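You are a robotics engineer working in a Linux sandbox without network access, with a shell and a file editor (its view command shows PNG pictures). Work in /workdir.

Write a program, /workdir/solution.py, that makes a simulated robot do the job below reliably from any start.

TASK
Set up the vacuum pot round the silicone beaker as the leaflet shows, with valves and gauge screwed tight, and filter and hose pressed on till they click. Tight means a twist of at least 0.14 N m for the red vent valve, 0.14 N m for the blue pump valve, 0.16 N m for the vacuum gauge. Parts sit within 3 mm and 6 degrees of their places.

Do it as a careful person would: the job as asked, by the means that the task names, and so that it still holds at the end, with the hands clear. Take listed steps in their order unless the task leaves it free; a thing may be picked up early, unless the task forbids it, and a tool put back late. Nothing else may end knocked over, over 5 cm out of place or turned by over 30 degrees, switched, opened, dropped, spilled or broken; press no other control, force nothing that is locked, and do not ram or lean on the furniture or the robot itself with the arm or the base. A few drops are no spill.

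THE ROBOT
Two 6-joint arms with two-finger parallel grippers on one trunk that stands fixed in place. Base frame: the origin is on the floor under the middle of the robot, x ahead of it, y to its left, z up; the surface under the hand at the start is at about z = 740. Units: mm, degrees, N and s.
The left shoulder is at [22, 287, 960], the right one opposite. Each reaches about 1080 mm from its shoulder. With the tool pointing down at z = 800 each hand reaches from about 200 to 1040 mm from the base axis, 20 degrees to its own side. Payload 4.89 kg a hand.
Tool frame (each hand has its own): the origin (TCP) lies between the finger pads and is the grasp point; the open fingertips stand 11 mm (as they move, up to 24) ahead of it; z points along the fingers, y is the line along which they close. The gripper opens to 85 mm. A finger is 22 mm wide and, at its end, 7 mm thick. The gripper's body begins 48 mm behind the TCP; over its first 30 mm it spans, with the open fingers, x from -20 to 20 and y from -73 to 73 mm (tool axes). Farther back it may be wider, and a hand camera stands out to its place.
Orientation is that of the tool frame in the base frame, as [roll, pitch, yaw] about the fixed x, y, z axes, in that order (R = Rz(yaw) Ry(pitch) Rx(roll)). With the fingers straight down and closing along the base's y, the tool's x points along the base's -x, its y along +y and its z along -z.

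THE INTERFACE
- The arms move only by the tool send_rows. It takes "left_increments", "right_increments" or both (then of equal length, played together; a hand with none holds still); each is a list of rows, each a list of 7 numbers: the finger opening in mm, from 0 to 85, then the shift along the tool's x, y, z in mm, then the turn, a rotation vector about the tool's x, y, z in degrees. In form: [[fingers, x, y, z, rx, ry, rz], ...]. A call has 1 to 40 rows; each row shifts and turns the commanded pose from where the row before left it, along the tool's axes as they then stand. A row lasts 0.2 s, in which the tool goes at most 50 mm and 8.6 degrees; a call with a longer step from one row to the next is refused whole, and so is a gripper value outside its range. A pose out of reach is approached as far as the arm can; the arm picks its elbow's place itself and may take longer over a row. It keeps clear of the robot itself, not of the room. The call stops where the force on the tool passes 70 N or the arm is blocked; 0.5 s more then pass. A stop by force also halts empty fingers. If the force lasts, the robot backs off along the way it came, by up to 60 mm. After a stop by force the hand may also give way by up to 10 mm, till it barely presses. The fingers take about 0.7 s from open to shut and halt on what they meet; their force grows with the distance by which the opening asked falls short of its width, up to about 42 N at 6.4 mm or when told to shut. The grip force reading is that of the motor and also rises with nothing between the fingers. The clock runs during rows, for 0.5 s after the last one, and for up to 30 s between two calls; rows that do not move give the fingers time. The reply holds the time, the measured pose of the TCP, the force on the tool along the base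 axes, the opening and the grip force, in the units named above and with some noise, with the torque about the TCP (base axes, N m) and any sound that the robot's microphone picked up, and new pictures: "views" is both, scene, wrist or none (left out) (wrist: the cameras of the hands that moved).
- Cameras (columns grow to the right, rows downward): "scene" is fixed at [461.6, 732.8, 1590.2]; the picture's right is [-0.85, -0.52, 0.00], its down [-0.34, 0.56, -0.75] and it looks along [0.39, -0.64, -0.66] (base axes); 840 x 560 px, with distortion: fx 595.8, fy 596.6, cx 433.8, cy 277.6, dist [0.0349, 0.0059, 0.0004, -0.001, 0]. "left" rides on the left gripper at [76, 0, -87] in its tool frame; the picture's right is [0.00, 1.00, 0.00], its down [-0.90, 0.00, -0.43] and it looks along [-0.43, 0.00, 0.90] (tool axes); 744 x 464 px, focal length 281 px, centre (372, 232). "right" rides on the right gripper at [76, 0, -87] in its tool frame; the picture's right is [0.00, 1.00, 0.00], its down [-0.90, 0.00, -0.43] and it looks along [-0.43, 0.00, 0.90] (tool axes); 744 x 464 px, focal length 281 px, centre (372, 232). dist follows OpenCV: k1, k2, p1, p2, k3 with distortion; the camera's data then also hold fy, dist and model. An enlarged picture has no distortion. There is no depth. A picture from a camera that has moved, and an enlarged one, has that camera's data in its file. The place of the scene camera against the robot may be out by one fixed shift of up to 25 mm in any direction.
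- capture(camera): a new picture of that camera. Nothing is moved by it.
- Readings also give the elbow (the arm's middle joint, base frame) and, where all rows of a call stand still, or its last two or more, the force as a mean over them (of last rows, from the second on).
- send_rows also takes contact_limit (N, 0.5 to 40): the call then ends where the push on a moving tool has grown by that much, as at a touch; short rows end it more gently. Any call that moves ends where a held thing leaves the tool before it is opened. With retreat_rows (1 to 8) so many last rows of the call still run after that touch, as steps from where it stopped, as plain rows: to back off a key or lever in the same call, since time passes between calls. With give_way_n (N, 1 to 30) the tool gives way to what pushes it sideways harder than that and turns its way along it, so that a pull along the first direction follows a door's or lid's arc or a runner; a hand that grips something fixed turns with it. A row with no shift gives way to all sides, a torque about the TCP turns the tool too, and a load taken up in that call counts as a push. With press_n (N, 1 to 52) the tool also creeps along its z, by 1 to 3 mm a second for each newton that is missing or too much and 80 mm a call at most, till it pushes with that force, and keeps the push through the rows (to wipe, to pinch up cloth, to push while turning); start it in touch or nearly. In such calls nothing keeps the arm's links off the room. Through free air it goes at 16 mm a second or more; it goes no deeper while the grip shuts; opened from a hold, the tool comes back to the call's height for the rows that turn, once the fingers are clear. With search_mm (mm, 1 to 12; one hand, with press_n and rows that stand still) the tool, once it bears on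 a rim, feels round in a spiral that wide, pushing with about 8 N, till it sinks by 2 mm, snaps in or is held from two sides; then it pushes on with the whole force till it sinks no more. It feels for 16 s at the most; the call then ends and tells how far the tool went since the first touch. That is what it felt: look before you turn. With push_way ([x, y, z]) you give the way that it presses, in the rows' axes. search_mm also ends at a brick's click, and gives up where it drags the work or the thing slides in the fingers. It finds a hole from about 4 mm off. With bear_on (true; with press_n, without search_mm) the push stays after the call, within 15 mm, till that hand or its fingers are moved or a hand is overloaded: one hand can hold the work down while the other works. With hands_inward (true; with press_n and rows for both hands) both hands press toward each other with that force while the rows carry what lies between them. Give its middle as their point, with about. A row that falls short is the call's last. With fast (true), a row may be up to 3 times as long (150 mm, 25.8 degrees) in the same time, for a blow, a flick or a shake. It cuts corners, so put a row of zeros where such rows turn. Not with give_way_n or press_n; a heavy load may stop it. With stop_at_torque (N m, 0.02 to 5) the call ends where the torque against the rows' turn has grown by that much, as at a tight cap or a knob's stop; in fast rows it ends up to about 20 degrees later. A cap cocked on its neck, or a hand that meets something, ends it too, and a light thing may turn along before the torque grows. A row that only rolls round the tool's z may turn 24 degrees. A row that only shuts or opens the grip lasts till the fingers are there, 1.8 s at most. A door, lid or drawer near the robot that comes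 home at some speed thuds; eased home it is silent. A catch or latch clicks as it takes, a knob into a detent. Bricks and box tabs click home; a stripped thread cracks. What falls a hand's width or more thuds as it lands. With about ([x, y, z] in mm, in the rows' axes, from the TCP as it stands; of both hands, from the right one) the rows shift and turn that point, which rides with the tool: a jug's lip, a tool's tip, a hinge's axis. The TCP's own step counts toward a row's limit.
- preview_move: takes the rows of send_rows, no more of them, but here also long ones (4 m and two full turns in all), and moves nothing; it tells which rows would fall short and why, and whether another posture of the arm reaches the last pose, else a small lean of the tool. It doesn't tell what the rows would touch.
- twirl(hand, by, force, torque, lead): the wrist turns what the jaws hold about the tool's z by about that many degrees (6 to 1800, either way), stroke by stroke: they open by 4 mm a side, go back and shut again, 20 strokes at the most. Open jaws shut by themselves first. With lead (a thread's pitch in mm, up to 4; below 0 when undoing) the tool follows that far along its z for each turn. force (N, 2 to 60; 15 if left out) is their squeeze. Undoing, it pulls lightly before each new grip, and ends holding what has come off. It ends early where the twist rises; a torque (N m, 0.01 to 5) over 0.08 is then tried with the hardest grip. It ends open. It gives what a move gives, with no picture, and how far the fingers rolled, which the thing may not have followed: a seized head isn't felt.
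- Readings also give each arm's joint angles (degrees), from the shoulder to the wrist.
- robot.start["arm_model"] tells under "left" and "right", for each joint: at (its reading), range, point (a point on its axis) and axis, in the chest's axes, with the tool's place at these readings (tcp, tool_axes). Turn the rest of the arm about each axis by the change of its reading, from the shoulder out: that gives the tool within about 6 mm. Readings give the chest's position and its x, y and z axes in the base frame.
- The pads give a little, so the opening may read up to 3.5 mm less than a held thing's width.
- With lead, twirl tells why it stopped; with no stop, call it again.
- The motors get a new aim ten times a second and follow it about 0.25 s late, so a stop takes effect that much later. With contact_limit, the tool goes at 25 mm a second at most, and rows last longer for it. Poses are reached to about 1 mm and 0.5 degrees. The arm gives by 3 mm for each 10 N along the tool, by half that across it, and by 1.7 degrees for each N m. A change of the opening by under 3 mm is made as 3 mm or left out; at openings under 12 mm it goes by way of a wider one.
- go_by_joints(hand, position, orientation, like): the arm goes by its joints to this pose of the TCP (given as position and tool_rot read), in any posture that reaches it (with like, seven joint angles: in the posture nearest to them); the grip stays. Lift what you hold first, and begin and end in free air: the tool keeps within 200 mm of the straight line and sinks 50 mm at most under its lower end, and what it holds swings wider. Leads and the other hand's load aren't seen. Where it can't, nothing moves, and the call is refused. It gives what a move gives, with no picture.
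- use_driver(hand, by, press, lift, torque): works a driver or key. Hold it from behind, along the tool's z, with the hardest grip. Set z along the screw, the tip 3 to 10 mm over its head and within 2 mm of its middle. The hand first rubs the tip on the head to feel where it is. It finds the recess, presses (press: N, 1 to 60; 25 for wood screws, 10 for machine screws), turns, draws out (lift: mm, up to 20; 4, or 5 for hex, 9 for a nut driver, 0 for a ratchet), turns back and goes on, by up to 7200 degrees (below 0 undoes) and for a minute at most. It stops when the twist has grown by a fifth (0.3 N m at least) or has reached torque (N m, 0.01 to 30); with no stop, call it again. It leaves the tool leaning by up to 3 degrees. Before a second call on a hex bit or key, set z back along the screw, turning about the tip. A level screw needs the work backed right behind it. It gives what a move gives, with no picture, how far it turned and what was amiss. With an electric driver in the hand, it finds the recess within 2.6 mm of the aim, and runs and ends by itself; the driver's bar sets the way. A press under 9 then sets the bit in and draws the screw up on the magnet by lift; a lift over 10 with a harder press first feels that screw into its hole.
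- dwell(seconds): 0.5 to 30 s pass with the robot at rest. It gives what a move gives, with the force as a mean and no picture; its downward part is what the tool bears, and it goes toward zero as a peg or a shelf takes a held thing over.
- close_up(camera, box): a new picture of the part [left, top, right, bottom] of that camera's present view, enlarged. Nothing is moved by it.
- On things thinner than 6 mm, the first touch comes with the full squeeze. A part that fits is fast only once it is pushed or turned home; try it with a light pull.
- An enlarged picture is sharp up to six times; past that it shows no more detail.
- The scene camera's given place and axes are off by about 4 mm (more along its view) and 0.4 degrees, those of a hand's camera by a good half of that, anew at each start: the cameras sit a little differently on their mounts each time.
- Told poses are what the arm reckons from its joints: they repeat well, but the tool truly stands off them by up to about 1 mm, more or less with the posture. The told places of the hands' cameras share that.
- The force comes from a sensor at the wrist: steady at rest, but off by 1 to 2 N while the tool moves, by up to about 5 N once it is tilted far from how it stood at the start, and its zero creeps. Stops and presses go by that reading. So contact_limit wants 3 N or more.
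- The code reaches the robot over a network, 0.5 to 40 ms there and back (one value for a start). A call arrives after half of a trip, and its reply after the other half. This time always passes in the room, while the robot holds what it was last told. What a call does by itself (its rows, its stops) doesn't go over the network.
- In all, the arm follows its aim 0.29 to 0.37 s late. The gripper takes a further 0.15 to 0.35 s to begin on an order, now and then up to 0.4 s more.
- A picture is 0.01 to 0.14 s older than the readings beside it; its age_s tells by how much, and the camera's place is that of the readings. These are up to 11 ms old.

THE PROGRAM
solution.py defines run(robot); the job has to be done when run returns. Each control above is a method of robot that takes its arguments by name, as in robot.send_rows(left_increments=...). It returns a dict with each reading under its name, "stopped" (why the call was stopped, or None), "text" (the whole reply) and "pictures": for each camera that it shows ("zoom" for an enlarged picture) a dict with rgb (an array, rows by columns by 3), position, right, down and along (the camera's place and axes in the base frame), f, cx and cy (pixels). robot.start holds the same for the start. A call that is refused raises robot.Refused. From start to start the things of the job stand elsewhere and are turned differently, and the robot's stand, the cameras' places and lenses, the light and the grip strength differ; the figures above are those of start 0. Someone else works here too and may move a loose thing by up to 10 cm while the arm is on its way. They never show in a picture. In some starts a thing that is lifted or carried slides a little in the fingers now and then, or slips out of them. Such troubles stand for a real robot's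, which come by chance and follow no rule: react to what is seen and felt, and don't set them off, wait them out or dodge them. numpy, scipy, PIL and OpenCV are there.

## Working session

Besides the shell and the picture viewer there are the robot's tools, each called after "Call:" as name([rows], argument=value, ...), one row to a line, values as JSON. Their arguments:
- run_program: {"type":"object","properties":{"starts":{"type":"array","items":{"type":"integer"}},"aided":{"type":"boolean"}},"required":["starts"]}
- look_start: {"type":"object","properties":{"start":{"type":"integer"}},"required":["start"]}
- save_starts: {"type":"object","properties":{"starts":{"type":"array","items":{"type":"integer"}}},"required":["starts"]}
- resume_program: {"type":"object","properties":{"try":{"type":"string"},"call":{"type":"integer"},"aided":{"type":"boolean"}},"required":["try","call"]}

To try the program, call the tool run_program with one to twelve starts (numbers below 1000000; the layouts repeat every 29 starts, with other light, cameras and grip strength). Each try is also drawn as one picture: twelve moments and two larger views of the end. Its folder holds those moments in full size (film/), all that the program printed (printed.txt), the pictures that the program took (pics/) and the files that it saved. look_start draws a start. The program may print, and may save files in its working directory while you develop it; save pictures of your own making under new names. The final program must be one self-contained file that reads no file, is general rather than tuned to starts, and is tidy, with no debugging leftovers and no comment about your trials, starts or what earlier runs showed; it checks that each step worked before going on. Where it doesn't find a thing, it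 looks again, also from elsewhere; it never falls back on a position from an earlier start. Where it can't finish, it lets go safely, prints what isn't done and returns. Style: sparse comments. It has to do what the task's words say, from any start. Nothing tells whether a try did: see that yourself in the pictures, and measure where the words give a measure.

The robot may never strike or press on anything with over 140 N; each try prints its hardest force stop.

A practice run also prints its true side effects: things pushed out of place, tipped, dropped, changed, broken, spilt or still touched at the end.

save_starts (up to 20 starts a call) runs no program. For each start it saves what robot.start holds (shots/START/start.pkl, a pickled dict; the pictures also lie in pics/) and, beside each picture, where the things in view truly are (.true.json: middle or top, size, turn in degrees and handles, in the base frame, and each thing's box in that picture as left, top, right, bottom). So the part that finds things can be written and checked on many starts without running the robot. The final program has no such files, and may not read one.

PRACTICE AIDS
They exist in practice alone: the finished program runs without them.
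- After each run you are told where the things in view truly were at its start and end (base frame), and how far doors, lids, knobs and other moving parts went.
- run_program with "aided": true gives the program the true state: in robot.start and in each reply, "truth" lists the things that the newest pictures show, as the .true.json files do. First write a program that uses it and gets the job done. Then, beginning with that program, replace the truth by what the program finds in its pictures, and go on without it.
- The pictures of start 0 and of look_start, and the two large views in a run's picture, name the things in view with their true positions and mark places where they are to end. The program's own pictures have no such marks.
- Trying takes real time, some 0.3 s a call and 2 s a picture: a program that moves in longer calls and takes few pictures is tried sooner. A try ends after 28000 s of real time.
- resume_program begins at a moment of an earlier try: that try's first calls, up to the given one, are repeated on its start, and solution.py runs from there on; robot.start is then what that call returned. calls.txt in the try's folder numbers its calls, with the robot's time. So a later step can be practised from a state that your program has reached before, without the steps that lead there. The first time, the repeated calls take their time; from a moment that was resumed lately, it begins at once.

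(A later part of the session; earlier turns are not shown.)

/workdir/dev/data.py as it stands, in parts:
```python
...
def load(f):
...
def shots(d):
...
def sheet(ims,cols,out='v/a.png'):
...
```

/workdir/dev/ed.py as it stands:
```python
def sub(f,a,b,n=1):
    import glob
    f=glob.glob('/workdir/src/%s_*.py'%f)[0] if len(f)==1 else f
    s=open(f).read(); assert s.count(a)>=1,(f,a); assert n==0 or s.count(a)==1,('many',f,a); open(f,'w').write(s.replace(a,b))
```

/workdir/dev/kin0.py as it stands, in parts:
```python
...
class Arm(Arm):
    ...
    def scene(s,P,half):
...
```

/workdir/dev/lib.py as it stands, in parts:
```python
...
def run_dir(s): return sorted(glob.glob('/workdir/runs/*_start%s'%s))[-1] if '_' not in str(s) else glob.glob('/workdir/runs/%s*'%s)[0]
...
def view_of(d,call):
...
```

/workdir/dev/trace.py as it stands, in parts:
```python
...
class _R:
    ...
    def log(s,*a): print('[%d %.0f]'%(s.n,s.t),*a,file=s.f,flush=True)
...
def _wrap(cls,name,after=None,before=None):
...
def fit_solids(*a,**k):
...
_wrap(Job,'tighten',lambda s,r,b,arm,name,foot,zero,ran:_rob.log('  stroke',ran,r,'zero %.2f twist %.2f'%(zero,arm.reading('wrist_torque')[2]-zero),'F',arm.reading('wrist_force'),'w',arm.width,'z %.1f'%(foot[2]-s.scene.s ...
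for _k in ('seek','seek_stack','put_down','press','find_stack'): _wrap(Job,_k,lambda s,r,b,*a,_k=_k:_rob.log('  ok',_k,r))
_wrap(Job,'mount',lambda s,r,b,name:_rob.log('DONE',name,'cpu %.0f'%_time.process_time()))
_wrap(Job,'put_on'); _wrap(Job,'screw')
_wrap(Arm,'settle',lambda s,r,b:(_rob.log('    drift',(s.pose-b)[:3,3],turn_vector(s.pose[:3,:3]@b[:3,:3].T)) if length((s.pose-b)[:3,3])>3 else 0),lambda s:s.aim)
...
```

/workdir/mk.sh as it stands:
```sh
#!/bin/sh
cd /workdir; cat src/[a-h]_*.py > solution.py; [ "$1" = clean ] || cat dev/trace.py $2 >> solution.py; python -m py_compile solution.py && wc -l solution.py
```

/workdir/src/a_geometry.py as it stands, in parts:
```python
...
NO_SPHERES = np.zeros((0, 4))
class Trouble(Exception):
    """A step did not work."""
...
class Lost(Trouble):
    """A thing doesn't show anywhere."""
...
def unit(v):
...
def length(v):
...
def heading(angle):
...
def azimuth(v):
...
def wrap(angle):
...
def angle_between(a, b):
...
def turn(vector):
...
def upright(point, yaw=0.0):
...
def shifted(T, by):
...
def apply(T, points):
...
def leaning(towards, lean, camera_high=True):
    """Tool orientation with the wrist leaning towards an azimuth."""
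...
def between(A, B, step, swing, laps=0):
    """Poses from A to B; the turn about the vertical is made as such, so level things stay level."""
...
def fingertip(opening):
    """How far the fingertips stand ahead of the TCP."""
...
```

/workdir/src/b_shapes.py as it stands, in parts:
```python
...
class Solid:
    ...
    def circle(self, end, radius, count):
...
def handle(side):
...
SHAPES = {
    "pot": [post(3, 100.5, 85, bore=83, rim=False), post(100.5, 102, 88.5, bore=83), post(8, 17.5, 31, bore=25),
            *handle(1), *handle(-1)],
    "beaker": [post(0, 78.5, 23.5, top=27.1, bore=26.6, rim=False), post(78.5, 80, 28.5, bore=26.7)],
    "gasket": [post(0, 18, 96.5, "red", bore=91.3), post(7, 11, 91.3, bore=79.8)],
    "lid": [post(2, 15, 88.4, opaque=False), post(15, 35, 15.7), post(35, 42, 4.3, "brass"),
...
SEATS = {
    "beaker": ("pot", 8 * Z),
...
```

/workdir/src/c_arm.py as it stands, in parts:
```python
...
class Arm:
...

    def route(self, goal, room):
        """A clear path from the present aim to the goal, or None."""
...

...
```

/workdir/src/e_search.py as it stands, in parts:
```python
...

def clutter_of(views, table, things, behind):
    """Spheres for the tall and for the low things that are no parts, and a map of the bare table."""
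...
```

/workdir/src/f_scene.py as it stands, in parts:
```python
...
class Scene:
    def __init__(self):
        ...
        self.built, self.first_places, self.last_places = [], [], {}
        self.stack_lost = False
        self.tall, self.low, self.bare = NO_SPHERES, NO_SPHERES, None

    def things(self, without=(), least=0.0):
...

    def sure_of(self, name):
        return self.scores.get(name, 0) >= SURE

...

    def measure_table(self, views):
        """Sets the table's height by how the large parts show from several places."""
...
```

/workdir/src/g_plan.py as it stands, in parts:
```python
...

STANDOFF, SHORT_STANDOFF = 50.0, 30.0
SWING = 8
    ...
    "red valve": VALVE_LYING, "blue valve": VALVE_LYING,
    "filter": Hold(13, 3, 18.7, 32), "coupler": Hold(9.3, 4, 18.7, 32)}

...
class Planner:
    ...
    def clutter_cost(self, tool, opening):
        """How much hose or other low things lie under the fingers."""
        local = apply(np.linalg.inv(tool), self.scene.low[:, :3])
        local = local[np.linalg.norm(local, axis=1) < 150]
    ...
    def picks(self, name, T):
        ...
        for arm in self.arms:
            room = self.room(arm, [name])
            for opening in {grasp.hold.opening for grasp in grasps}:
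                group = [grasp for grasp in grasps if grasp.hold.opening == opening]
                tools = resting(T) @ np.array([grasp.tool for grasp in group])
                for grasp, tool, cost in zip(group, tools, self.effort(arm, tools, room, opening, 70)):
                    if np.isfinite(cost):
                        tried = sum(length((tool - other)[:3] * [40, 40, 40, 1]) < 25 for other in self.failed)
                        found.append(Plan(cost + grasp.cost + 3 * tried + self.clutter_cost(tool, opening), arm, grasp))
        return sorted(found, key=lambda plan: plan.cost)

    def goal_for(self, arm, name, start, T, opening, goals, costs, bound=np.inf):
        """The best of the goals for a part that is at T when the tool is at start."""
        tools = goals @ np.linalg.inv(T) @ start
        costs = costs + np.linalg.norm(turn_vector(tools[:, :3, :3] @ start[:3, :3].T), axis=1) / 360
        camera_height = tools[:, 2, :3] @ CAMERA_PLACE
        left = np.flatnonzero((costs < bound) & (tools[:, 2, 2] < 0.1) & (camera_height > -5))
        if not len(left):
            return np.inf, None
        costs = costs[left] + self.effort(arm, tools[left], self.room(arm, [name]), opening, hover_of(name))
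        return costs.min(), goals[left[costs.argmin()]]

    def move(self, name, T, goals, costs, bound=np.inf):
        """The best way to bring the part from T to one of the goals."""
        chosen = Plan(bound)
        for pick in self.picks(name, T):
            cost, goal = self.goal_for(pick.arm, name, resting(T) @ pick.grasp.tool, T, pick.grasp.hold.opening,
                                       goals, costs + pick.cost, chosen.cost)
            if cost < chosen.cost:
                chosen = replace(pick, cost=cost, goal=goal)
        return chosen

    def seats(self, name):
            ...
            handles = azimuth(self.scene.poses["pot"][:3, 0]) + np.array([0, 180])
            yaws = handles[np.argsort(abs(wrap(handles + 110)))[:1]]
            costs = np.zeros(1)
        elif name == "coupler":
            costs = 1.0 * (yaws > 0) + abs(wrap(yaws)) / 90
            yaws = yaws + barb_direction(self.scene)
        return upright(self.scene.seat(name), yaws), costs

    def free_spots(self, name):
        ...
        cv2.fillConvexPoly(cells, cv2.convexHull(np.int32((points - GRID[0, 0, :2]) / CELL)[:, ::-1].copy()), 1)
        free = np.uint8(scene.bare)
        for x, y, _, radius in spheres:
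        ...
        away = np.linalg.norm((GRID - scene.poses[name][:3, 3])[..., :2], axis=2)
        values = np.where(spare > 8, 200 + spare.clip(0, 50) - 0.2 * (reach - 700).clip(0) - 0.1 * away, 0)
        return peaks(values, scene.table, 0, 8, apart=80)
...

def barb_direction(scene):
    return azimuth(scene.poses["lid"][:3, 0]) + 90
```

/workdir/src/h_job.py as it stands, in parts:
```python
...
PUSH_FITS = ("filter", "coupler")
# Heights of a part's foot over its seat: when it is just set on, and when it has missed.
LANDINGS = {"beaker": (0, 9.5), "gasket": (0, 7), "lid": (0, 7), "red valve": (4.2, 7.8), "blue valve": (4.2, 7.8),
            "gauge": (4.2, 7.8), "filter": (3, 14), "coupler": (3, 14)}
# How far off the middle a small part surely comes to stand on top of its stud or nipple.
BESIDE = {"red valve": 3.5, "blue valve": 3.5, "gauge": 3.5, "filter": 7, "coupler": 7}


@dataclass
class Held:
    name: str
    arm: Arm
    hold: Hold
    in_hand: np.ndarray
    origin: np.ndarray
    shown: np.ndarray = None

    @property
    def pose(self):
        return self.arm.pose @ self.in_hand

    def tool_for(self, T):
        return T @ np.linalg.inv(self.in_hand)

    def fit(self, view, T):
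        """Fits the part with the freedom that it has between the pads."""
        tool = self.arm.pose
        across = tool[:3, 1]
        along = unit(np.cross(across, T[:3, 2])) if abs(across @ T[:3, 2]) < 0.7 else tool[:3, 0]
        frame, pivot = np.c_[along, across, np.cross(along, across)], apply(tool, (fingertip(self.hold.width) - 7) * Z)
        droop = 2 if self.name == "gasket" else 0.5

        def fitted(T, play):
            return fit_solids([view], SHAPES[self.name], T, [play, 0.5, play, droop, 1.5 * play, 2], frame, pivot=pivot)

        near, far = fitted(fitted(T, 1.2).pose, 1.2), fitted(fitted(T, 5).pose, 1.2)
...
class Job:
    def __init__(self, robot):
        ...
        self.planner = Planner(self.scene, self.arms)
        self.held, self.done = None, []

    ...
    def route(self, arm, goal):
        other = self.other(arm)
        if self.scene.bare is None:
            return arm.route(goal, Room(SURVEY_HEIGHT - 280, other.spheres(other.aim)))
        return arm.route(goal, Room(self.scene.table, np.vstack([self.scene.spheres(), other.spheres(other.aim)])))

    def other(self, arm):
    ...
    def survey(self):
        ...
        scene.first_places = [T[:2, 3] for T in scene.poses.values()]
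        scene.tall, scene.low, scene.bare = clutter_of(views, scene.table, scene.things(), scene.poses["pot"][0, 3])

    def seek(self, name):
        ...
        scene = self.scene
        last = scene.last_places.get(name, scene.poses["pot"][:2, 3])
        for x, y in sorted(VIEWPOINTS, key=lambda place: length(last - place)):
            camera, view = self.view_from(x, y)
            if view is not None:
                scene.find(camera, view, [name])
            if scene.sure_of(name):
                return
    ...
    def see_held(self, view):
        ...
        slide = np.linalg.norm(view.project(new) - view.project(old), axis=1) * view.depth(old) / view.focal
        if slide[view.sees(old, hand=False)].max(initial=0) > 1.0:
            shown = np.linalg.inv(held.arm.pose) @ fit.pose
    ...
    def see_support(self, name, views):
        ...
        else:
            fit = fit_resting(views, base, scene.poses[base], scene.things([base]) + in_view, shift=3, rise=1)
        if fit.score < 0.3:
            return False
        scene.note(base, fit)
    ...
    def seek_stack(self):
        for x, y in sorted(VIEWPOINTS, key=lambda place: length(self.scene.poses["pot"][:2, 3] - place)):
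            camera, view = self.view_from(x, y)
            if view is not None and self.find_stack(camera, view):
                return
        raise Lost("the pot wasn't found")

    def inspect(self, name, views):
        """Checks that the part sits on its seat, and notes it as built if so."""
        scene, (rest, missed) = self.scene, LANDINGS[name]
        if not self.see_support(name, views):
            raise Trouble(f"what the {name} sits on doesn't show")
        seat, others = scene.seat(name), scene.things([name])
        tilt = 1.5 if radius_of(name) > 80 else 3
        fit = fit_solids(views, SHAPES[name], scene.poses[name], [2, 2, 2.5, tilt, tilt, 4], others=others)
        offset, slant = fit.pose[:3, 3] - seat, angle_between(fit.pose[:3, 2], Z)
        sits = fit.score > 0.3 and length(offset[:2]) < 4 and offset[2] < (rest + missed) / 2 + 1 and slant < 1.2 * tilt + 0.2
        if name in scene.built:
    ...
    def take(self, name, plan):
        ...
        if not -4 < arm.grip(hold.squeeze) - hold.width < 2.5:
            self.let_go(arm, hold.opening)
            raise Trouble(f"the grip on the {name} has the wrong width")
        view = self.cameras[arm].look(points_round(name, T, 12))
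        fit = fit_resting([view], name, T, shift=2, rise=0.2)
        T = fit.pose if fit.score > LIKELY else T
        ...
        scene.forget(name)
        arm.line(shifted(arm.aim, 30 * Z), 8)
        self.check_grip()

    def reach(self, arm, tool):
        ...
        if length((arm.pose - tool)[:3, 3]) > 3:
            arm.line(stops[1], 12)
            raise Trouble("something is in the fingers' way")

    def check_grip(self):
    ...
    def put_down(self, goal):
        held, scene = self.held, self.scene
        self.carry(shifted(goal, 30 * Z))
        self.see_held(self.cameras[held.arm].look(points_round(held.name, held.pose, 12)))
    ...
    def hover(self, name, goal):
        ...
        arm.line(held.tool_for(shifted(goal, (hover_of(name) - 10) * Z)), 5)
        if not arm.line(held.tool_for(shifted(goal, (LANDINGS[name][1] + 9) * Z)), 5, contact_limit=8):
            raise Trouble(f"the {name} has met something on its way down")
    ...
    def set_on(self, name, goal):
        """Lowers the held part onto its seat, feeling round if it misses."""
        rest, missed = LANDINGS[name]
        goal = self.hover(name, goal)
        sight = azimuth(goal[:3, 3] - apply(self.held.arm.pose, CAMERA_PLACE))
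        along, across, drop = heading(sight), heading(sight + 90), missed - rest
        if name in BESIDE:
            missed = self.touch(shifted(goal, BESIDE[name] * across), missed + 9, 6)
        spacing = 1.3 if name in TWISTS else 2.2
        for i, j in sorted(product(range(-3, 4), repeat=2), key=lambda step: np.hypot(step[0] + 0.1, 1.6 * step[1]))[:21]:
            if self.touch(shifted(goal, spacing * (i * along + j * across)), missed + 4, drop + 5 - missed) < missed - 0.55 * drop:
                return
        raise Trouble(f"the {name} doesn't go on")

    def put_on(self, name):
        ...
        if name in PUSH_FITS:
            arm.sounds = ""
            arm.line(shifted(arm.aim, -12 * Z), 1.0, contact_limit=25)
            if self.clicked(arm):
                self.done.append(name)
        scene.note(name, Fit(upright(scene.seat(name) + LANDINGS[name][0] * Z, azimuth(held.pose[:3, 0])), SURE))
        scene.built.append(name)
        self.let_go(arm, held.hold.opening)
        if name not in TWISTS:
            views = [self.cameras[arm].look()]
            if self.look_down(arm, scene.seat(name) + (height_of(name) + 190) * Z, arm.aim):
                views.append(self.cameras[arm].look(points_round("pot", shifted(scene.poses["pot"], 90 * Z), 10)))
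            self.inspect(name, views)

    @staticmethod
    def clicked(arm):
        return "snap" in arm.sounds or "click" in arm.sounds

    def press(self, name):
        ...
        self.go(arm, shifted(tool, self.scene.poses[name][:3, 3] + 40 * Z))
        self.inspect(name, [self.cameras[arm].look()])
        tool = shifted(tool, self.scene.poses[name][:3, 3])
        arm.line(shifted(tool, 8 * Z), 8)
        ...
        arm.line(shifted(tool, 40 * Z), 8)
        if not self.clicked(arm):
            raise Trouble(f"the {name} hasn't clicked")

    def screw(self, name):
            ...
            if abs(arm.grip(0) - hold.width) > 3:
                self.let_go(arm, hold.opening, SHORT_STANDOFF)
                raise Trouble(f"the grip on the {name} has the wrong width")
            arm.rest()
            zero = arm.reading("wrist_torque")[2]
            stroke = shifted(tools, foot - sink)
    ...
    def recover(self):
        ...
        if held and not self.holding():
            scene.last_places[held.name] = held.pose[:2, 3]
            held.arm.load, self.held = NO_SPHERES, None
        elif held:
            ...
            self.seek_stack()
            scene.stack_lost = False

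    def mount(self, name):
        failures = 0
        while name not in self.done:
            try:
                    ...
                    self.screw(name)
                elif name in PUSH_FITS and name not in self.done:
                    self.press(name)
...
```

```bash
cd /workdir && cp -r src /tmp/src_029 && python - <<'E'
import sys; sys.path.insert(0,'dev')
from ed import sub
import re
# ---- arm: route split
f='src/c_arm.py'; s=open(f).read()
i=s.index('    def route(self, goal, room):')
s=s[:i]+'''    def detours(self, start, goal, table, loaded):
        """Stops on the way from start to goal, the most direct first; a load is kept low."""
        def raised(T, height, inward=0):
            return shifted(T, max(0, table + height - T[2, 3]) * Z + inward * unit((self.base - T[:3, 3]) * [1, 1, 0]))

        way = (goal - start)[:3, 3] * [1, 1, 0]
        if length(way) < 60:
            yield []
        for height, short in product((60, 85, 115), (0, 110, 150, 200, 250)) if loaded else ():
            near = shifted(goal, -min(1, short / max(1, length(way))) * way)
            yield [raised(start, height), shifted(near, (table + height - near[2, 3]) * Z), raised(near, height)]
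        for height, inward in product((190, 240, 300, 140), (0, 50, 120)):
            yield [raised(start, height, inward), raised(goal, height, inward)]
        rng = np.random.default_rng(0)
        for _ in range(150):
            height = rng.uniform(170, 340)
            middle = self.base + rng.uniform(450, 720) * heading(-self.side * rng.uniform(0, 35))
            middle[2] = table + height + 30
            yaw = rng.uniform(-180, 180)
            R = turn(yaw * Z) @ start[:3, :3] if loaded else leaning(yaw, 0)
            up, over = (raised(T, height, rng.uniform(0, 150)) for T in (start, goal))
            yield [up, pose(R, middle), over]

    def route(self, start, goal, detours, room, opening, load, long_turns=True):
        """A clear path by the first of the detours that has one, or None."""
        ends = self.clearance(np.array([start, goal]), room, opening, load)
        if ends[1] == -np.inf:
            return None
        spare = np.minimum(ends - 1.5, 20).clip(-100)

        def leg(A, B):
            for laps in (0, 1, -1) if long_turns else (0,):
                fine = between(A, B, 15, 5, laps)
                path = fine if len(load) else between(A, B, 45, 8.2, laps)
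                if self.follows(np.concatenate([A[None], path])):
                    away = [np.linalg.norm(fine[:, :3, 3] - end[:3, 3], axis=1) for end in (start, goal)]
                    need = np.minimum(20, np.minimum(spare[0] + 0.15 * away[0], spare[1] + 0.15 * away[1]))
                    return path if (self.clearance(fine, room, opening, load) >= need).all() else None
            return None

        for stops in detours:
            stops = [T for T, before in zip(stops, [start] + stops) if not np.allclose(T, before) and not np.allclose(T, goal)]
            if stops and not self.solve(np.array(stops))[2].all():
                continue
            legs = []
            for A, B in zip([start] + stops, stops + [goal]):
                legs.append(leg(A, B))
                if legs[-1] is None:
                    break
            else:
                return np.concatenate(legs)
        return None
'''
open(f,'w').write(s)

# ---- clutter: persistent map with hose
f='src/e_search.py'; s=open(f).read()
i=s.index('def clutter_of(')
s=s[:i]+'''def tall_and_low(busy, table, behind):
    """Spheres for the large things on a map of what isn't bare table, and a map of the small ones."""
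    busy = cv2.morphologyEx(np.uint8(busy), cv2.MORPH_OPEN, disc(2))
    large, medium = (cv2.morphologyEx(cv2.morphologyEx(busy, cv2.MORPH_CLOSE, disc(gaps)), cv2.MORPH_OPEN, disc(size))
                     for gaps, size in ((6, 36), (14, 26)))
    large |= medium & cv2.dilate(large, disc(80))
    tall = [NO_SPHERES]
    for setback, heights in ((24, (20, 60, 110)), (60, (160, 205, 250))):
        inner = cv2.erode(large, disc(setback))
        for contour in cv2.findContours(inner, cv2.RETR_LIST, cv2.CHAIN_APPROX_NONE)[0]:
            points = GRID[contour[::12, 0, 1], contour[::12, 0, 0]]
            tall += [[[x, y, table + height, 26]] for x, y, _ in points if x > behind for height in heights]
    return np.vstack(tall), busy > cv2.dilate(large, disc(8))
'''
open(f,'w').write(s)
sub('f','''        self.stack_lost = False
        self.tall, self.low, self.bare = NO_SPHERES, NO_SPHERES, None
''','''        self.stack_lost, self.doubt = False, None
        self.busy, self.blue = np.zeros((2, *GRID.shape[:2]), bool)
        self.tall, self.low, self.hose = NO_SPHERES, None, None
''')
sub('f','''    def sure_of(self, name):''','''    def loose(self):
        return [name for name in self.poses if name not in (*self.built, "pot")]

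    def sure_of(self, name):''')
sub('f','''    def measure_table(self, views):''','''    def note_clutter(self, views, reach=np.inf):
        """Maps what lies on the table besides the parts, each place from the nearest view."""
        nearest = np.full(GRID.shape[:2], reach)
        for view in views:
            seen, wood = top_view(view, self.table, self.things())
            distance = np.where(seen, np.linalg.norm((GRID - view.eye)[..., :2], axis=2), np.inf)
            self.busy = np.where(distance < nearest, ~wood, self.busy)
            self.blue = np.where(distance < nearest, paint_map(view, "blue", self.table) > 0.5, self.blue)
            nearest = np.minimum(distance, nearest)
        self.tall, low = tall_and_low(self.busy, self.table, self.poses["pot"][0, 3])
        self.low, self.hose = (GRID[::2, ::2][cells[::2, ::2]] + (self.table + 8) * Z for cells in (low, low & self.blue))

    def hose_root(self):
        """About where the hose leaves the pump."""
        points = np.vstack([self.hose, self.poses["pot"][:3, 3] + 250 * X])
        return points[points[:, 0] > points[:, 0].max() - 20].mean(0)

    def measure_table(self, views):''')
sub('g','self.scene.low[:, :3]','self.scene.low')
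sub('g','free = np.uint8(scene.bare)','free = 1 - cv2.morphologyEx(np.uint8(scene.busy), cv2.MORPH_OPEN, disc(2))')
E
cat > dev/t_root.py <<'E'
from lib import *
ims=[]
for d in sys.argv[1:]:
    old=pickle.load(open(run_dir(d)+'/scene.pkl','rb')); sc=Scene(); sc.table,sc.poses,sc.scores=old['table'],old['poses'],old['scores']
    vs=[]
    for m in pickle.load(open(run_dir(d)+'/views.pkl','rb')):
        if m['tint'] is not None and abs(apply(m['tool'],CAMERA_PLACE)[2]-SURVEY_HEIGHT)<3 and m['call']<90:
            v=view_of(d,m['call'])
            if v.focal<330: vs.append(v)
    sc.note_clutter(vs); r=sc.hose_root(); print(d,len(vs),r,len(sc.hose))
    im=np.dstack([sc.busy*90]*3).astype('u1'); px=lambda p:(int((p[1]-GRID[0,0,1])/2),int((p[0]-GRID[0,0,0])/2))
    for p in sc.low: cv2.circle(im,px(p),1,(200,200,0),-1)
    for p in sc.hose: cv2.circle(im,px(p),1,(60,120,255),-1)
    cv2.circle(im,px(r),6,(255,0,0),2); cv2.circle(im,px(sc.poses['pot'][:2,3]),44,(255,255,255),1); ims.append(im[::-1,::-1])
sheet(ims,3)
E
ls -d runs/02[3-9]*/views.pkl
```

```text
runs/026_start87/views.pkl
runs/026_start88/views.pkl
runs/026_start89/views.pkl
runs/026_start92/views.pkl
runs/027_start87/views.pkl
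runs/027_start88/views.pkl
runs/028_start88/views.pkl
runs/028_start89/views.pkl
runs/029_start88/views.pkl
runs/029_start89/views.pkl
runs/029_start92/views.pkl
runs/029_start94/views.pkl
```

```bash
cd /workdir && rm -f v/a.png; python dev/t_root.py 026_start87 029_start88 029_start89 029_start92 029_start94
```

```text
026_start87 4 [1125.33    1.33  883.98] 161
029_start88 4 [1094.    -11.11  886.14] 192
029_start89 4 [1068.22  -13.33  884.85] 142
029_start92 4 [1131.69  -22.15  884.13] 181
029_start94 4 [1097.76  -25.65  884.93] 222
```

View /workdir/v/a.png

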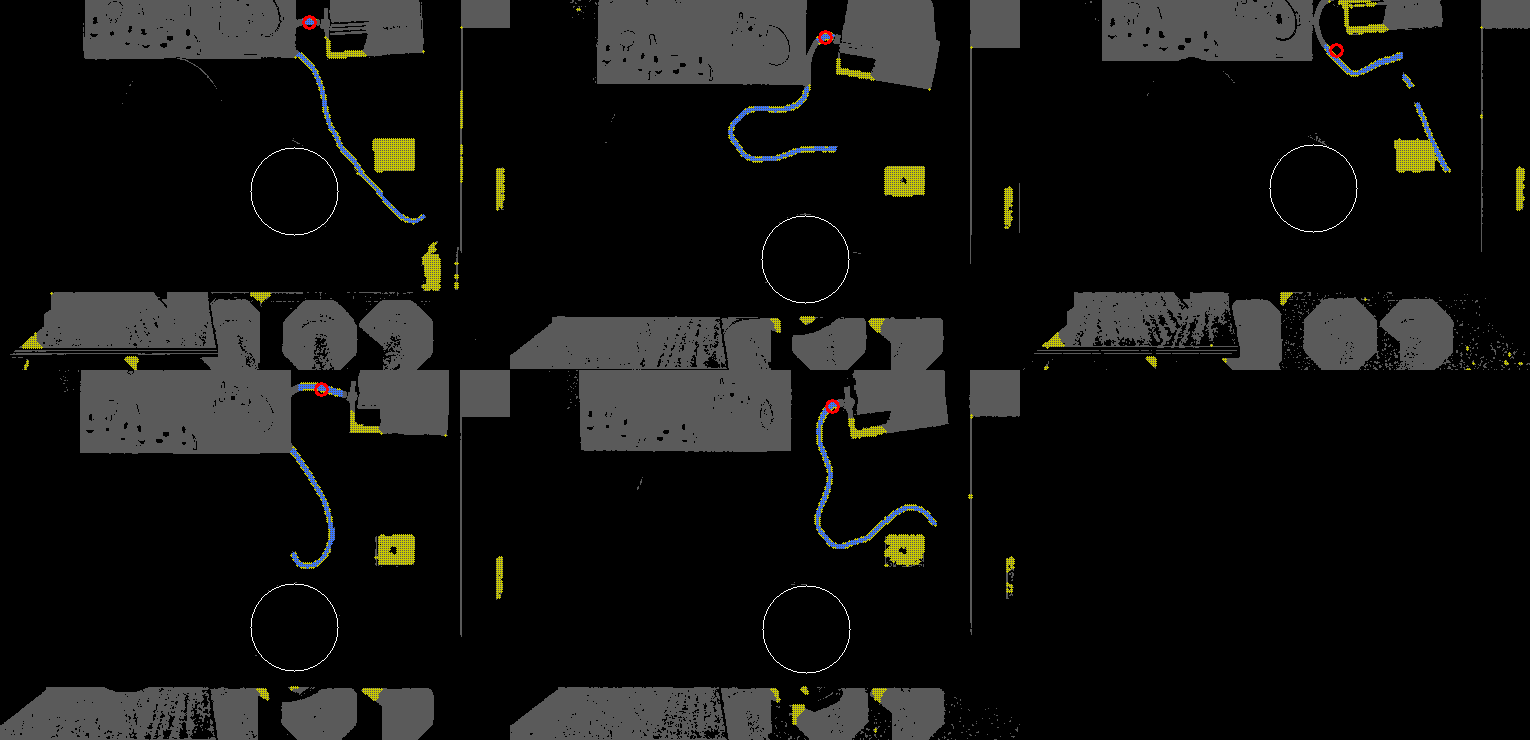

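```bash
cd /workdir && python - <<'E'
import sys; sys.path.insert(0,'dev')
from ed import sub
sub('g','"filter": Hold(13, 3, 18.7, 32), "coupler": Hold(9.3, 4, 18.7, 32)}','"filter": Hold(13, 2.5, 18.7, 32), "coupler": Hold(10.3, 2.5, 18.7, 32)}')
sub('g','''        costs = costs[left] + self.effort(arm, tools[left], self.room(arm, [name]), opening, hover_of(name))
        return costs.min(), goals[left[costs.argmin()]]
''','''        room = self.room(arm, [name])
        costs = costs[left] + self.effort(arm, tools[left], room, opening, hover_of(name))
        for cost, i in sorted(zip(costs, left))[:3]:
            if cost < bound and (name != "coupler" or self.leads_hose(arm, room, start, T, goals[i])):
                return cost, goals[i]
        return np.inf, None

    def leads_hose(self, arm, room, start, T, goal):
        """Whether the coupler can go from T to the goal without a loop in the hose."""
        barbs = wrap(azimuth(np.array([T[:3, 0], goal[:3, 0]])) - azimuth(self.scene.hose_root() - goal[:3, 3]))
        in_hand = np.linalg.inv(start) @ T
        start, end = shifted(start, LIFT * Z), shifted(goal @ np.linalg.inv(in_hand), hover_of("coupler") * Z)
        return (abs(barbs[1] - barbs[0]) < 172 and abs(barbs[1]) < max(110, abs(barbs[0])) and arm.follows(between(start, end, 15, 5))
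                and arm.route(start, end, self.hose_detours(start, end)[:8], room, 20, spheres_of("coupler", in_hand), False) is not None)

    def hose_detours(self, start, goal):
        """Stops for the coupler that don't pull on the hose and that draw it out from under the pot's handle."""
        scene = self.scene
        low, high = sorted((start[:3, 3], goal[:3, 3]), key=lambda point: point[2])
        root, pot = scene.hose_root(), scene.poses["pot"][:3, 3]
        beside = scene.hose[np.linalg.norm((scene.hose - pot)[:, :2], axis=1) < 130] - pot
        turns, found = between(start, goal, 15, 5)[:, :3, :3], []
        for (distance, towards), share in product([(0, 0), *product((50, 100, 150, 200), range(0, 360, 30))], (0, 0.5, 1)):
            stop = np.r_[(low + distance * heading(towards))[:2], max(high[2], scene.table + 60)]
            pull = length(stop - root) - max(length(low - root), length(high - root))
            hooked = ramp(-(stop - pot) @ heading(azimuth(beside.mean(0))), -190, -100) if len(beside) else 0
            cost = (length(stop - low) + length(high - stop)) / 150 + max(0, pull) / 10 + 2 * hooked + abs(share - 0.5)
            found.append((cost, [pose(turns[round(share * (len(turns) - 1))], stop)]))
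        return [[]] * bool(length((high - low)[:2]) < 60) + [stops for _, stops in sorted(found, key=lambda way: way[0])]
''')
sub('g','STANDOFF, SHORT_STANDOFF = 50.0, 30.0','STANDOFF, SHORT_STANDOFF, LIFT = 50.0, 30.0, 30.0')
sub('g','''            yaws = handles[np.argsort(abs(wrap(handles + 110)))[:1]]
''','''            wanted = azimuth(self.scene.hose_root() - self.scene.seat(name)) - 15
            yaws = handles[np.argsort(abs(wrap(handles - wanted)))[:1]]
''')
sub('g','''            costs = 1.0 * (yaws > 0) + abs(wrap(yaws)) / 90
            yaws = yaws + barb_direction(self.scene)
''','''            yaws = np.arange(-90.0, 61, 15)
            costs = 0.5 * (yaws != 0) + abs(yaws) / 60
            ports = azimuth(self.scene.poses["lid"][:3, 0])
            yaws += ports + 90 * round((azimuth(self.scene.hose_root() - self.scene.seat(name)) - ports) / 90)
''')
sub('g','''        values = np.where(spare > 8, 200''','''        if name == "coupler":
            root = scene.hose_root()
            spare *= np.linalg.norm((GRID - root)[..., :2], axis=2) < length(scene.seat(name) - root)
        values = np.where(spare > 8, 200''')
sub('g','''


def barb_direction(scene):
    return azimuth(scene.poses["lid"][:3, 0]) + 90''','')

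# ---- job
sub('h','''# Heights of a part's foot over its seat: when it is just set on, and when it has missed.
LANDINGS = {"beaker": (0, 9.5), "gasket": (0, 7), "lid": (0, 7), "red valve": (4.2, 7.8), "blue valve": (4.2, 7.8),
            "gauge": (4.2, 7.8), "filter": (3, 14), "coupler": (3, 14)}
# How far off the middle a small part surely comes to stand on top of its stud or nipple.
BESIDE = {"red valve": 3.5, "blue valve": 3.5, "gauge": 3.5, "filter": 7, "coupler": 7}

''','''

@dataclass
class Landing:
    rest: float  # height of the part's foot over its seat when it is just set on
    missed: float  # and when it has missed
    sink: float  # this far below a miss it is surely on
    spacing: float
    beside: float = 0.0  # this far off the middle it surely stands on top of the stud or nipple


LANDINGS = {"beaker": Landing(0, 9.5, 5.2, 2.2), "gasket": Landing(0, 7, 3.8, 2.2), "lid": Landing(0, 7, 3.8, 2.2),
            **dict.fromkeys(TWISTS, Landing(4.2, 7.8, 2.0, 1.3, 3.5)), **dict.fromkeys(PUSH_FITS, Landing(3, 14, 2.4, 2.0, 7))}

''')
sub('h','''        tool = self.arm.pose
        across = tool[:3, 1]
        along = unit(np.cross(across, T[:3, 2])) if abs(across @ T[:3, 2]) < 0.7 else tool[:3, 0]
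        frame, pivot = np.c_[along, across, np.cross(along, across)], apply(tool, (fingertip(self.hold.width) - 7) * Z)
        droop = 2 if self.name == "gasket" else 0.5

        def fitted(T, play):
            return fit_solids([view], SHAPES[self.name], T, [play, 0.5, play, droop, 1.5 * play, 2], frame, pivot=pivot)
''','''        tool, axis, small = self.arm.pose, T[:3, 2], self.name in LYING
        across, pivot = tool[:3, 1], apply(tool, (fingertip(self.hold.width) - 7) * Z)
        sight = unit(pivot - view.eye)
        along = unit(np.cross(across, axis)) if abs(across @ axis) < 0.7 else tool[:3, 0]
        if small:  # too small to show its distance
            along = unit(np.cross(across, sight if abs(sight @ axis) > 0.87 else along))
        frame = np.c_[along, across, np.cross(along, across)]

        def fitted(T, play):
            spread = [play, 0.5, 0.2, 0.5, 0.4 * play, 0.5] if small else [play, 0.5, play, 2 if self.name == "gasket" else 0.5, 1.5 * play, 2]
            return fit_solids([view], SHAPES[self.name], T, spread, frame, pivot=pivot)
''')
sub('h','''        other = self.other(arm)
        if self.scene.bare is None:
            return arm.route(goal, Room(SURVEY_HEIGHT - 280, other.spheres(other.aim)))
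        return arm.route(goal, Room(self.scene.table, np.vstack([self.scene.spheres(), other.spheres(other.aim)])))
''','''        scene, other, opening = self.scene, self.other(arm), max(arm.opening, arm.width)
        room = Room(SURVEY_HEIGHT - 280, other.spheres(other.aim))
        if scene.low is not None:
            room = Room(scene.table, np.vstack([scene.spheres(), room.spheres]))
        if len(arm.load) and self.held.name == "coupler":
            return arm.route(arm.aim, goal, self.planner.hose_detours(arm.aim, goal), room, opening, arm.load, False)
        return arm.route(arm.aim, goal, arm.detours(arm.aim, goal, room.table, len(arm.load)), room, opening, arm.load)
''')
sub('h','''        scene.tall, scene.low, scene.bare = clutter_of(views, scene.table, scene.things(), scene.poses["pot"][0, 3])
''','''        scene.note_clutter(views)

    def views_near(self, place):
        for x, y in sorted(VIEWPOINTS, key=lambda point: length(place - point)):
            camera, view = self.view_from(x, y)
            if view is not None:
                yield camera, view

    def review(self, place):
        """Takes a new look at what lies round a place."""
        scene = self.scene
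        for camera, view in self.views_near(place):
            names = [name for name in scene.loose() if length(scene.poses[name][:2, 3] - place) < 200]
            for name in names:
                scene.note(name, fit_resting([view], name, scene.poses[name], scene.things([name])))
            scene.find(camera, view, names)
            return scene.note_clutter([view], 300)
''')
sub('h','''        last = scene.last_places.get(name, scene.poses["pot"][:2, 3])
        for x, y in sorted(VIEWPOINTS, key=lambda place: length(last - place)):
            camera, view = self.view_from(x, y)
            if view is not None:
                scene.find(camera, view, [name])
            if scene.sure_of(name):''','''        for camera, view in self.views_near(scene.last_places.get(name, scene.poses["pot"][:2, 3])):
            scene.find(camera, view, [name])
            if scene.sure_of(name):''')
sub('h','''        for x, y in sorted(VIEWPOINTS, key=lambda place: length(self.scene.poses["pot"][:2, 3] - place)):
            camera, view = self.view_from(x, y)
            if view is not None and self.find_stack(camera, view):
                return
        raise Lost("the pot wasn't found")
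''','''        if not any(self.find_stack(camera, view) for camera, view in self.views_near(self.scene.poses["pot"][:2, 3])):
            raise Lost("the pot wasn't found")
''')
sub('h','''.max(initial=0) > 1.0:''','''.max(initial=0) > (1.6 if held.name in LYING else 1.0):''')
sub('h','''        else:
            fit = fit_resting(views, base, scene.poses[base], scene.things([base]) + in_view, shift=3, rise=1)
        if fit.score < 0.3:''','''        else:
            riders = [rider for rider in TWISTS if rider in self.done and base == "lid"]
            solids = SHAPES[base] + [replace(solid, a=solid.a + SEATS[rider][1], b=solid.b + SEATS[rider][1])
                                     for rider in riders for solid in SHAPES[rider]]
            fit = fit_solids(views, solids, scene.poses[base], [3, 3, 1, 0, 0, 3 * (base != "gasket")],
                             others=scene.things([base, *riders]) + in_view, pivot=scene.poses[base][:3, 3])
        if fit.score < 0.3:''')
sub('h','''        scene, (rest, missed) = self.scene, LANDINGS[name]
''','''        scene, rest, missed = self.scene, LANDINGS[name].rest, LANDINGS[name].missed
''')
sub('h','''        tilt = 1.5 if radius_of(name) > 80 else 3
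''','''        tilt = 1.5 if radius_of(name) > 80 else 3 * (name == "beaker")
''')
sub('h','''slant < 1.2 * tilt + 0.2''','''slant < 1.2 * tilt + 0.5''')
sub('h','''            self.let_go(arm, hold.opening)
            raise Trouble(f"the grip on the {name} has the wrong width")
        view =''','''            self.let_go(arm, hold.opening)
            scene.doubt = T[:2, 3]
            raise Trouble(f"the grip on the {name} has the wrong width")
        view =''')
sub('h','''        arm.line(shifted(arm.aim, 30 * Z), 8)
        self.check_grip()''','''        arm.sounds = ""
        arm.line(shifted(arm.aim, LIFT * Z), 8)
        self.check_grip()''')
sub('h','''            arm.line(stops[1], 12)
            raise''','''            arm.line(stops[1], 12)
            self.scene.doubt = tool[:2, 3]
            raise''')
sub('h','''        self.carry(shifted(goal, 30 * Z))''','''        self.carry(shifted(goal, LIFT * Z))''')
sub('h','(LANDINGS[name][1] + 9)','(LANDINGS[name].missed + 9)')
sub('h','''        rest, missed = LANDINGS[name]
        goal = self.hover(name, goal)
        sight = azimuth(goal[:3, 3] - apply(self.held.arm.pose, CAMERA_PLACE))
        along, across, drop = heading(sight), heading(sight + 90), missed - rest
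        if name in BESIDE:
            missed = self.touch(shifted(goal, BESIDE[name] * across), missed + 9, 6)
        spacing = 1.3 if name in TWISTS else 2.2
        for i, j in sorted(product(range(-3, 4), repeat=2), key=lambda step: np.hypot(step[0] + 0.1, 1.6 * step[1]))[:21]:
            if self.touch(shifted(goal, spacing * (i * along + j * across)), missed + 4, drop + 5 - missed) < missed - 0.55 * drop:
                return
        raise Trouble(f"the {name} doesn't go on")
''','''        landing, goal = LANDINGS[name], self.hover(name, goal)
        sight = azimuth(goal[:3, 3] - apply(self.held.arm.pose, CAMERA_PLACE))
        along, across, missed = heading(sight), heading(sight + 90), landing.missed
        if landing.beside:
            missed = self.touch(shifted(goal, landing.beside * across), missed + 9, 6)
        below = landing.missed - landing.rest + 5 - missed
        for i, j in sorted(product(range(-3, 4), repeat=2), key=lambda step: np.hypot(step[0] + 0.1, 1.6 * step[1]))[:21]:
            if self.touch(shifted(goal, landing.spacing * (i * along + j * across)), missed + 4, below) < missed - landing.sink:
                return
        raise Trouble(f"the {name} doesn't go on")

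    @staticmethod
    def push_on(arm):
        """Pushes the held part down its nipple, which leads it sideways."""
        for limit in (7, 18):
            arm.line(pose(arm.aim[:3, :3], np.r_[arm.pose[:2, 3], arm.aim[2, 3]]))
            if not arm.clicked:
                arm.line(shifted(arm.aim, -16 * Z), 1.0, contact_limit=limit)
''')
sub('h','''            arm.sounds = ""
            arm.line(shifted(arm.aim, -12 * Z), 1.0, contact_limit=25)
            if self.clicked(arm):
                self.done.append(name)
        scene.note(name, Fit(upright(scene.seat(name) + LANDINGS[name][0] * Z, azimuth(held.pose[:3, 0])), SURE))
        scene.built.append(name)
        self.let_go(arm, held.hold.opening)
        if name not in TWISTS:
            views = [self.cameras[arm].look()]
            if self.look_down(arm, scene.seat(name) + (height_of(name) + 190) * Z, arm.aim):
                views.append(self.cameras[arm].look(points_round("pot", shifted(scene.poses["pot"], 90 * Z), 10)))
            self.inspect(name, views)

    @staticmethod
    def clicked(arm):
        return "snap" in arm.sounds or "click" in arm.sounds
''','''            self.push_on(arm)
            self.clicked[name] = arm.clicked
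        scene.note(name, Fit(upright(scene.seat(name) + LANDINGS[name].rest * Z, azimuth(held.pose[:3, 0])), SURE))
        scene.built.append(name)
        self.let_go(arm, held.hold.opening)
        if name not in TWISTS:
            self.look_over(arm, name)

    def look_over(self, arm, name):
        scene, camera = self.scene, self.cameras[arm]
        views = [camera.look()]
        if self.look_down(arm, scene.seat(name) + (height_of(name) + 190) * Z, arm.aim):
            views.append(camera.look(points_round("pot", shifted(scene.poses["pot"], 90 * Z), 10)))
        self.inspect(name, views)
''')
sub('h','''        self.inspect(name, [self.cameras[arm].look()])
        tool =''','''        if not self.see_support(name, [self.cameras[arm].look()]):
            raise Trouble(f"what the {name} sits on doesn't show")
        tool =''')
sub('h','''        if not self.clicked(arm):
            raise Trouble(f"the {name} hasn't clicked")''','''        self.clicked[name] = arm.clicked
        if not arm.clicked:
            arm.opening = 85.0
            self.look_over(arm, name)
            raise Trouble(f"the {name} hasn't clicked")''')
sub('h','''                self.let_go(arm, hold.opening, SHORT_STANDOFF)
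                raise Trouble(f"the grip on the {name} has the wrong width")''','''                self.let_go(arm, hold.opening, SHORT_STANDOFF)
                scene.built.remove(name)
                scene.forget(name)
                raise Trouble(f"the grip on the {name} has the wrong width")''')
sub('h','''        self.held, self.done = None, []''','''        self.held, self.done, self.clicked = None, [], {}''')
sub('h','''            scene.last_places[held.name] = held.pose[:2, 3]
''','''            scene.doubt = scene.last_places[held.name] = held.pose[:2, 3]
''')
sub('h','''            scene.stack_lost = False
''','''            scene.stack_lost = False
        if scene.doubt is not None:
            self.review(scene.doubt)
            scene.doubt = None
''')
sub('h','''                elif name in PUSH_FITS and name not in self.done:''','''                elif name in PUSH_FITS and not self.clicked[name]:''')
sub('c','''    @property
    def width(self):''','''    @property
    def clicked(self):
        return "snap" in self.sounds or "click" in self.sounds

    @property
    def width(self):''')
sub('dev/trace.py',"for _k in ('seek',","for _k in ('review','seek',")
sub('dev/trace.py',"_wrap(Job,'put_on');","_po=Job.push_on\ndef _push(s,arm):\n    _po(arm); _rob.log('  pushed',arm.clicked,s.held.pose[:3,3]-s.scene.seat(s.held.name),'F',arm.reading('wrist_force'))\nJob.push_on=_push\n_wrap(Job,'put_on');")
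E
cat dev/t_plan.py; ./mk.sh
```

```text
from lib import *
class R: start=pickle.load(open('shots/0/start.pkl','rb'))
def desc(p,name,T):
    a=resting(T)@p.grasp.tool; b=p.goal@np.linalg.inv(T)@a
    d=lambda t:'lean %.0f tw %.0f %s'%(angle_between(t[:3,2],-Z),azimuth(-t[:3,2]) if t[2,2]>-.999 else azimuth(-t[:3,0]),'hi' if t[2,0]>=-1e-6 else 'lo')
    return '%s %.1f w%.0f pick %s place %s yaw %.0f'%(p.arm.name,p.cost,p.grasp.hold.width,d(a),d(b),azimuth(p.goal[:3,0])),a,b
for d in sys.argv[1:]:
    S=Scene(); S.__dict__.update(pickle.load(open(f'v/scene{d}.pkl','rb'))); S.first_places=[T[:2,3] for T in S.poses.values()]
    if 'lid' not in S.poses:
        t=shots(glob.glob('runs/0[23]?_start'+d)[0])[-1]['truth']['acrylic lid']; S.note('lid',Fit(upright(np.r_[t['centre'][:2],S.table],t['yaw']),.5)); S.tall=S.tall[S.tall[:,0]>900]
    arms=[Arm(R,'left'),Arm(R,'right')]; P=Planner(S,arms); print('==',d)
    for name in SEATS:
        for k in range(3):
            t0=time.time(); T=S.poses[name]
            try: p=P.bring(name)
            except Trouble as e: print(name,e); p=None; break
            s,a,b=desc(p,name,T); arm=p.arm; t1=time.time()
            arm.aim=arm.parking; arm.load=NO_SPHERES; arm.opening=p.grasp.hold.opening; arm.reply=dict(R.start); arm.reply[arm.name+'_gripper_width']=p.grasp.hold.width
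            r1=arm.route(backed(a,50),P.room(arm)); arm.aim=shifted(a,30*Z); arm.load=spheres_of(name,np.linalg.inv(a)@T); arm.opening=0
            r2=arm.route(shifted(b,(hover_of(name) if p.final else 30)*Z),P.room(arm,[name])); arm.load=NO_SPHERES; arm.aim=arm.parking
            print('  %-10s'%name,'' if p.final else 'SHUNT',s,'| routes',r1 if r1 is None else len(r1),r2 if r2 is None else len(r2),'t %.0f %.0f'%(t1-t0,time.time()-t1),end=' ')
            S.note(name,Fit(p.goal,.5))
            if p.final: break
            print()
        if not p: S.note(name,Fit(upright(S.seat(name)),.5))
        S.built.append(name)
        if name in TWISTS:
            h=STANDING_HOLDS[name]
            try:
                arm,tools=P.stroke(name,lambda lean: pinch(leaning(0,lean),h.at*Z,h.floor,h.width),h.opening,[40,30,20,12,8]); print('screw',arm.name,len(tools),round(angle_between(tools[0,:3,2],-Z)),end='')
            except Trouble as e: print(e)
        print(flush=True)
1846 solution.py
```

```bash
cd /workdir && python - <<'E'
import sys; sys.path.insert(0,'dev')
from ed import sub
sub('g','''            yaws = np.arange(-90.0, 61, 15)
            costs = 0.5 * (yaws != 0) + abs(yaws) / 60
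            ports = azimuth(self.scene.poses["lid"][:3, 0])
            yaws += ports + 90 * round((azimuth(self.scene.hose_root() - self.scene.seat(name)) - ports) / 90)
''','''            yaws = yaws[abs(wrap(yaws - 90)) > 20] + azimuth(self.scene.poses["lid"][:3, 1])
            astray = abs(wrap(yaws - azimuth(self.scene.hose_root() - self.scene.seat(name))))
            costs = np.where(astray < 110, np.r_[0, 0.7 + astray[1:] / 90], np.inf)
''')
E
cat > dev/t_plan.py <<'E'
from lib import *
class R: start=pickle.load(open('shots/0/start.pkl','rb'))
def desc(p,name,T):
    a=resting(T)@p.grasp.tool; b=p.goal@np.linalg.inv(T)@a
    d=lambda t:'lean %.0f tw %.0f %s'%(angle_between(t[:3,2],-Z),azimuth(-t[:3,2]) if t[2,2]>-.999 else azimuth(-t[:3,0]),'hi' if t[2,0]>=-1e-6 else 'lo')
    return '%s %.1f w%.0f pick %s place %s yaw %.0f'%(p.arm.name,p.cost,p.grasp.hold.width,d(a),d(b),azimuth(p.goal[:3,0])),a,b
import json
TR={}
for s in range(29):
    t=json.load(open(f'shots/{s}/pics/000_scene.true.json')); TR[s]={x['name']:x for x in (t if isinstance(t,list) else t.get('things',t))}
for d in sys.argv[2:]:
    S=Scene(); S.__dict__.update(pickle.load(open(f'v/scene{d}.pkl','rb'))); S.first_places=[T[:2,3] for T in S.poses.values()]
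    S.busy=~S.bare; S.low=S.low[:,:3]; S.hose=np.vstack([S.low[(S.low[:,0]<1020)&(S.low[:,1]>-120)&(S.low[:,1]<200)&(S.low[:,0]>600)],[1100,-10,886]])
    if 'lid' not in S.poses:
        t=shots(glob.glob('runs/0[23]?_start'+d)[0])[-1]['truth']['acrylic lid']; S.note('lid',Fit(upright(np.r_[t['centre'][:2],S.table],t['yaw']),.5)); S.tall=S.tall[S.tall[:,0]>900]
    arms=[Arm(R,'left'),Arm(R,'right')]; P=Planner(S,arms)
    for name in SEATS:
        p=None
        if name not in sys.argv[1].replace('_',' '):
            S.note(name,Fit(P.seats(name)[0][0],.5)); S.built.append(name); continue
        for k in range(3):
            t0=time.time(); T=S.poses[name]
            try: p=P.bring(name)
            except Trouble as e: print(name,e); p=None; break
            s,a,b=desc(p,name,T); arm=p.arm; t1=time.time()
            st=shifted(a,30*Z); en=shifted(b,(hover_of(name) if p.final else 30)*Z); ld=spheres_of(name,np.linalg.inv(a)@T)
            r2=arm.route(st,en,P.hose_detours(st,en) if name=='coupler' else arm.detours(st,en,S.table,1),P.room(arm,[name]),20,ld,name!='coupler')
            print(d,'%-10s'%name,T[:2,3].round(),'barb %.0f'%azimuth(T[:3,0]),'' if p.final else 'SHUNT',s,'| route',r2 if r2 is None else (len(r2),r2[np.argmax(r2[:,2,3]>r2[:,2,3].max()-1),:2,3].round()),'pot',S.poses['pot'][:2,3].round(),'t %.0f'%(t1-t0))
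            S.note(name,Fit(p.goal,.5))
            if p.final: break
        if not p: S.note(name,Fit(upright(S.seat(name)),.5))
        S.built.append(name)
E
python dev/t_plan.py coupler 58 59 60 61 62 63 64 65 66 67 68 69
```

```text
58 coupler    [ 776. -211.] barb 166 SHUNT right 6.1 w19 pick lean 45 tw -104 lo place lean 45 tw -149 lo yaw 121 | route (10, array([ 773., -226.])) pot [788.  30.] t 10
58 coupler    [ 809. -167.] barb 121  right 1.3 w19 pick lean 45 tw -149 lo place lean 45 tw -93 hi yaw -2 | route (41, array([ 841., -178.])) pot [788.  30.] t 1
59 coupler    [857. -49.] barb 80  right 2.7 w19 pick lean 15 tw -100 hi place lean 15 tw -125 hi yaw 55 | route (22, array([656., -52.])) pot [652.  28.] t 0
60 coupler    [ 823. -277.] barb 45  right 1.4 w19 pick lean 45 tw 135 hi place lean 45 tw -92 lo yaw -1 | route (27, array([ 808., -113.])) pot [791.  33.] t 1
61 coupler    [ 904. -198.] barb -64 SHUNT right 17.1 w19 pick lean 45 tw -154 lo place lean 45 tw -154 lo yaw -64 | route (4, array([ 903., -186.])) pot [736.   7.] t 17
61 coupler    [ 902. -150.] barb -64 SHUNT right 16.9 w19 pick lean 45 tw -154 lo place lean 45 tw -154 lo yaw -64 | route (1, array([ 902., -150.])) pot [736.   7.] t 17
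61 coupler    [ 902. -150.] barb -64 SHUNT right 16.9 w19 pick lean 45 tw -154 lo place lean 45 tw -154 lo yaw -64 | route (1, array([ 902., -150.])) pot [736.   7.] t 18
62 coupler    [ 681. -108.] barb 167  right 2.2 w19 pick lean 45 tw -103 lo place lean 45 tw -83 hi yaw 9 | route (45, array([ 776., -129.])) pot [743.  59.] t 2
63 coupler    [829.  64.] barb -171 SHUNT right 6.2 w19 pick lean 45 tw -81 hi place lean 45 tw -126 hi yaw 144 | route (21, array([832., -52.])) pot [654.  30.] t 19
63 coupler    [ 714. -132.] barb 144  right 1.3 w19 pick lean 45 tw -126 lo place lean 45 tw -89 hi yaw -1 | route (34, array([ 802., -149.])) pot [654.  30.] t 1
64 coupler    [930. -25.] barb 168 SHUNT right 7.2 w19 pick lean 45 tw -102 lo place lean 45 tw -147 lo yaw 123 | route (16, array([810., -76.])) pot [662. 105.] t 5
64 coupler    [ 727. -104.] barb 123  right 2.1 w19 pick lean 45 tw -147 lo place lean 46 tw -89 hi yaw -2 | route (31, array([709., -16.])) pot [662. 105.] t 1
65 coupler    [ 849. -270.] barb 36  right 2.4 w19 pick lean 45 tw 126 hi place lean 45 tw -80 lo yaw 6 | route (28, array([736., -80.])) pot [651.  27.] t 1
66 coupler    [ 783. -167.] barb 27  right 5.4 w19 pick lean 15 tw 117 lo place lean 75 tw -118 hi yaw -28 | route (26, array([ 876., -154.])) pot [813.  22.] t 2
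coupler no way to take the coupler
68 coupler    [ 883. -208.] barb 129 SHUNT right 11.5 w19 pick lean 30 tw -141 lo place lean 30 tw 129 lo yaw 39 | route (21, array([ 880., -204.])) pot [688. 171.] t 26
68 coupler    [ 695. -126.] barb 39  right 6.4 w19 pick lean 45 tw -51 hi place lean 45 tw 129 lo yaw 41 | route (28, array([708.,  57.])) pot [688. 171.] t 7
69 coupler    [ 872. -249.] barb -51 SHUNT right 6.3 w19 pick lean 45 tw -141 hi place lean 45 tw -51 hi yaw 39 | route (19, array([ 839., -250.])) pot [671.  39.] t 5
69 coupler    [ 729. -250.] barb 39  right 1.4 w19 pick lean 45 tw 129 hi place lean 45 tw -86 lo yaw 4 | route (26, array([716., -83.])) pot [671.  39.] t 1
```

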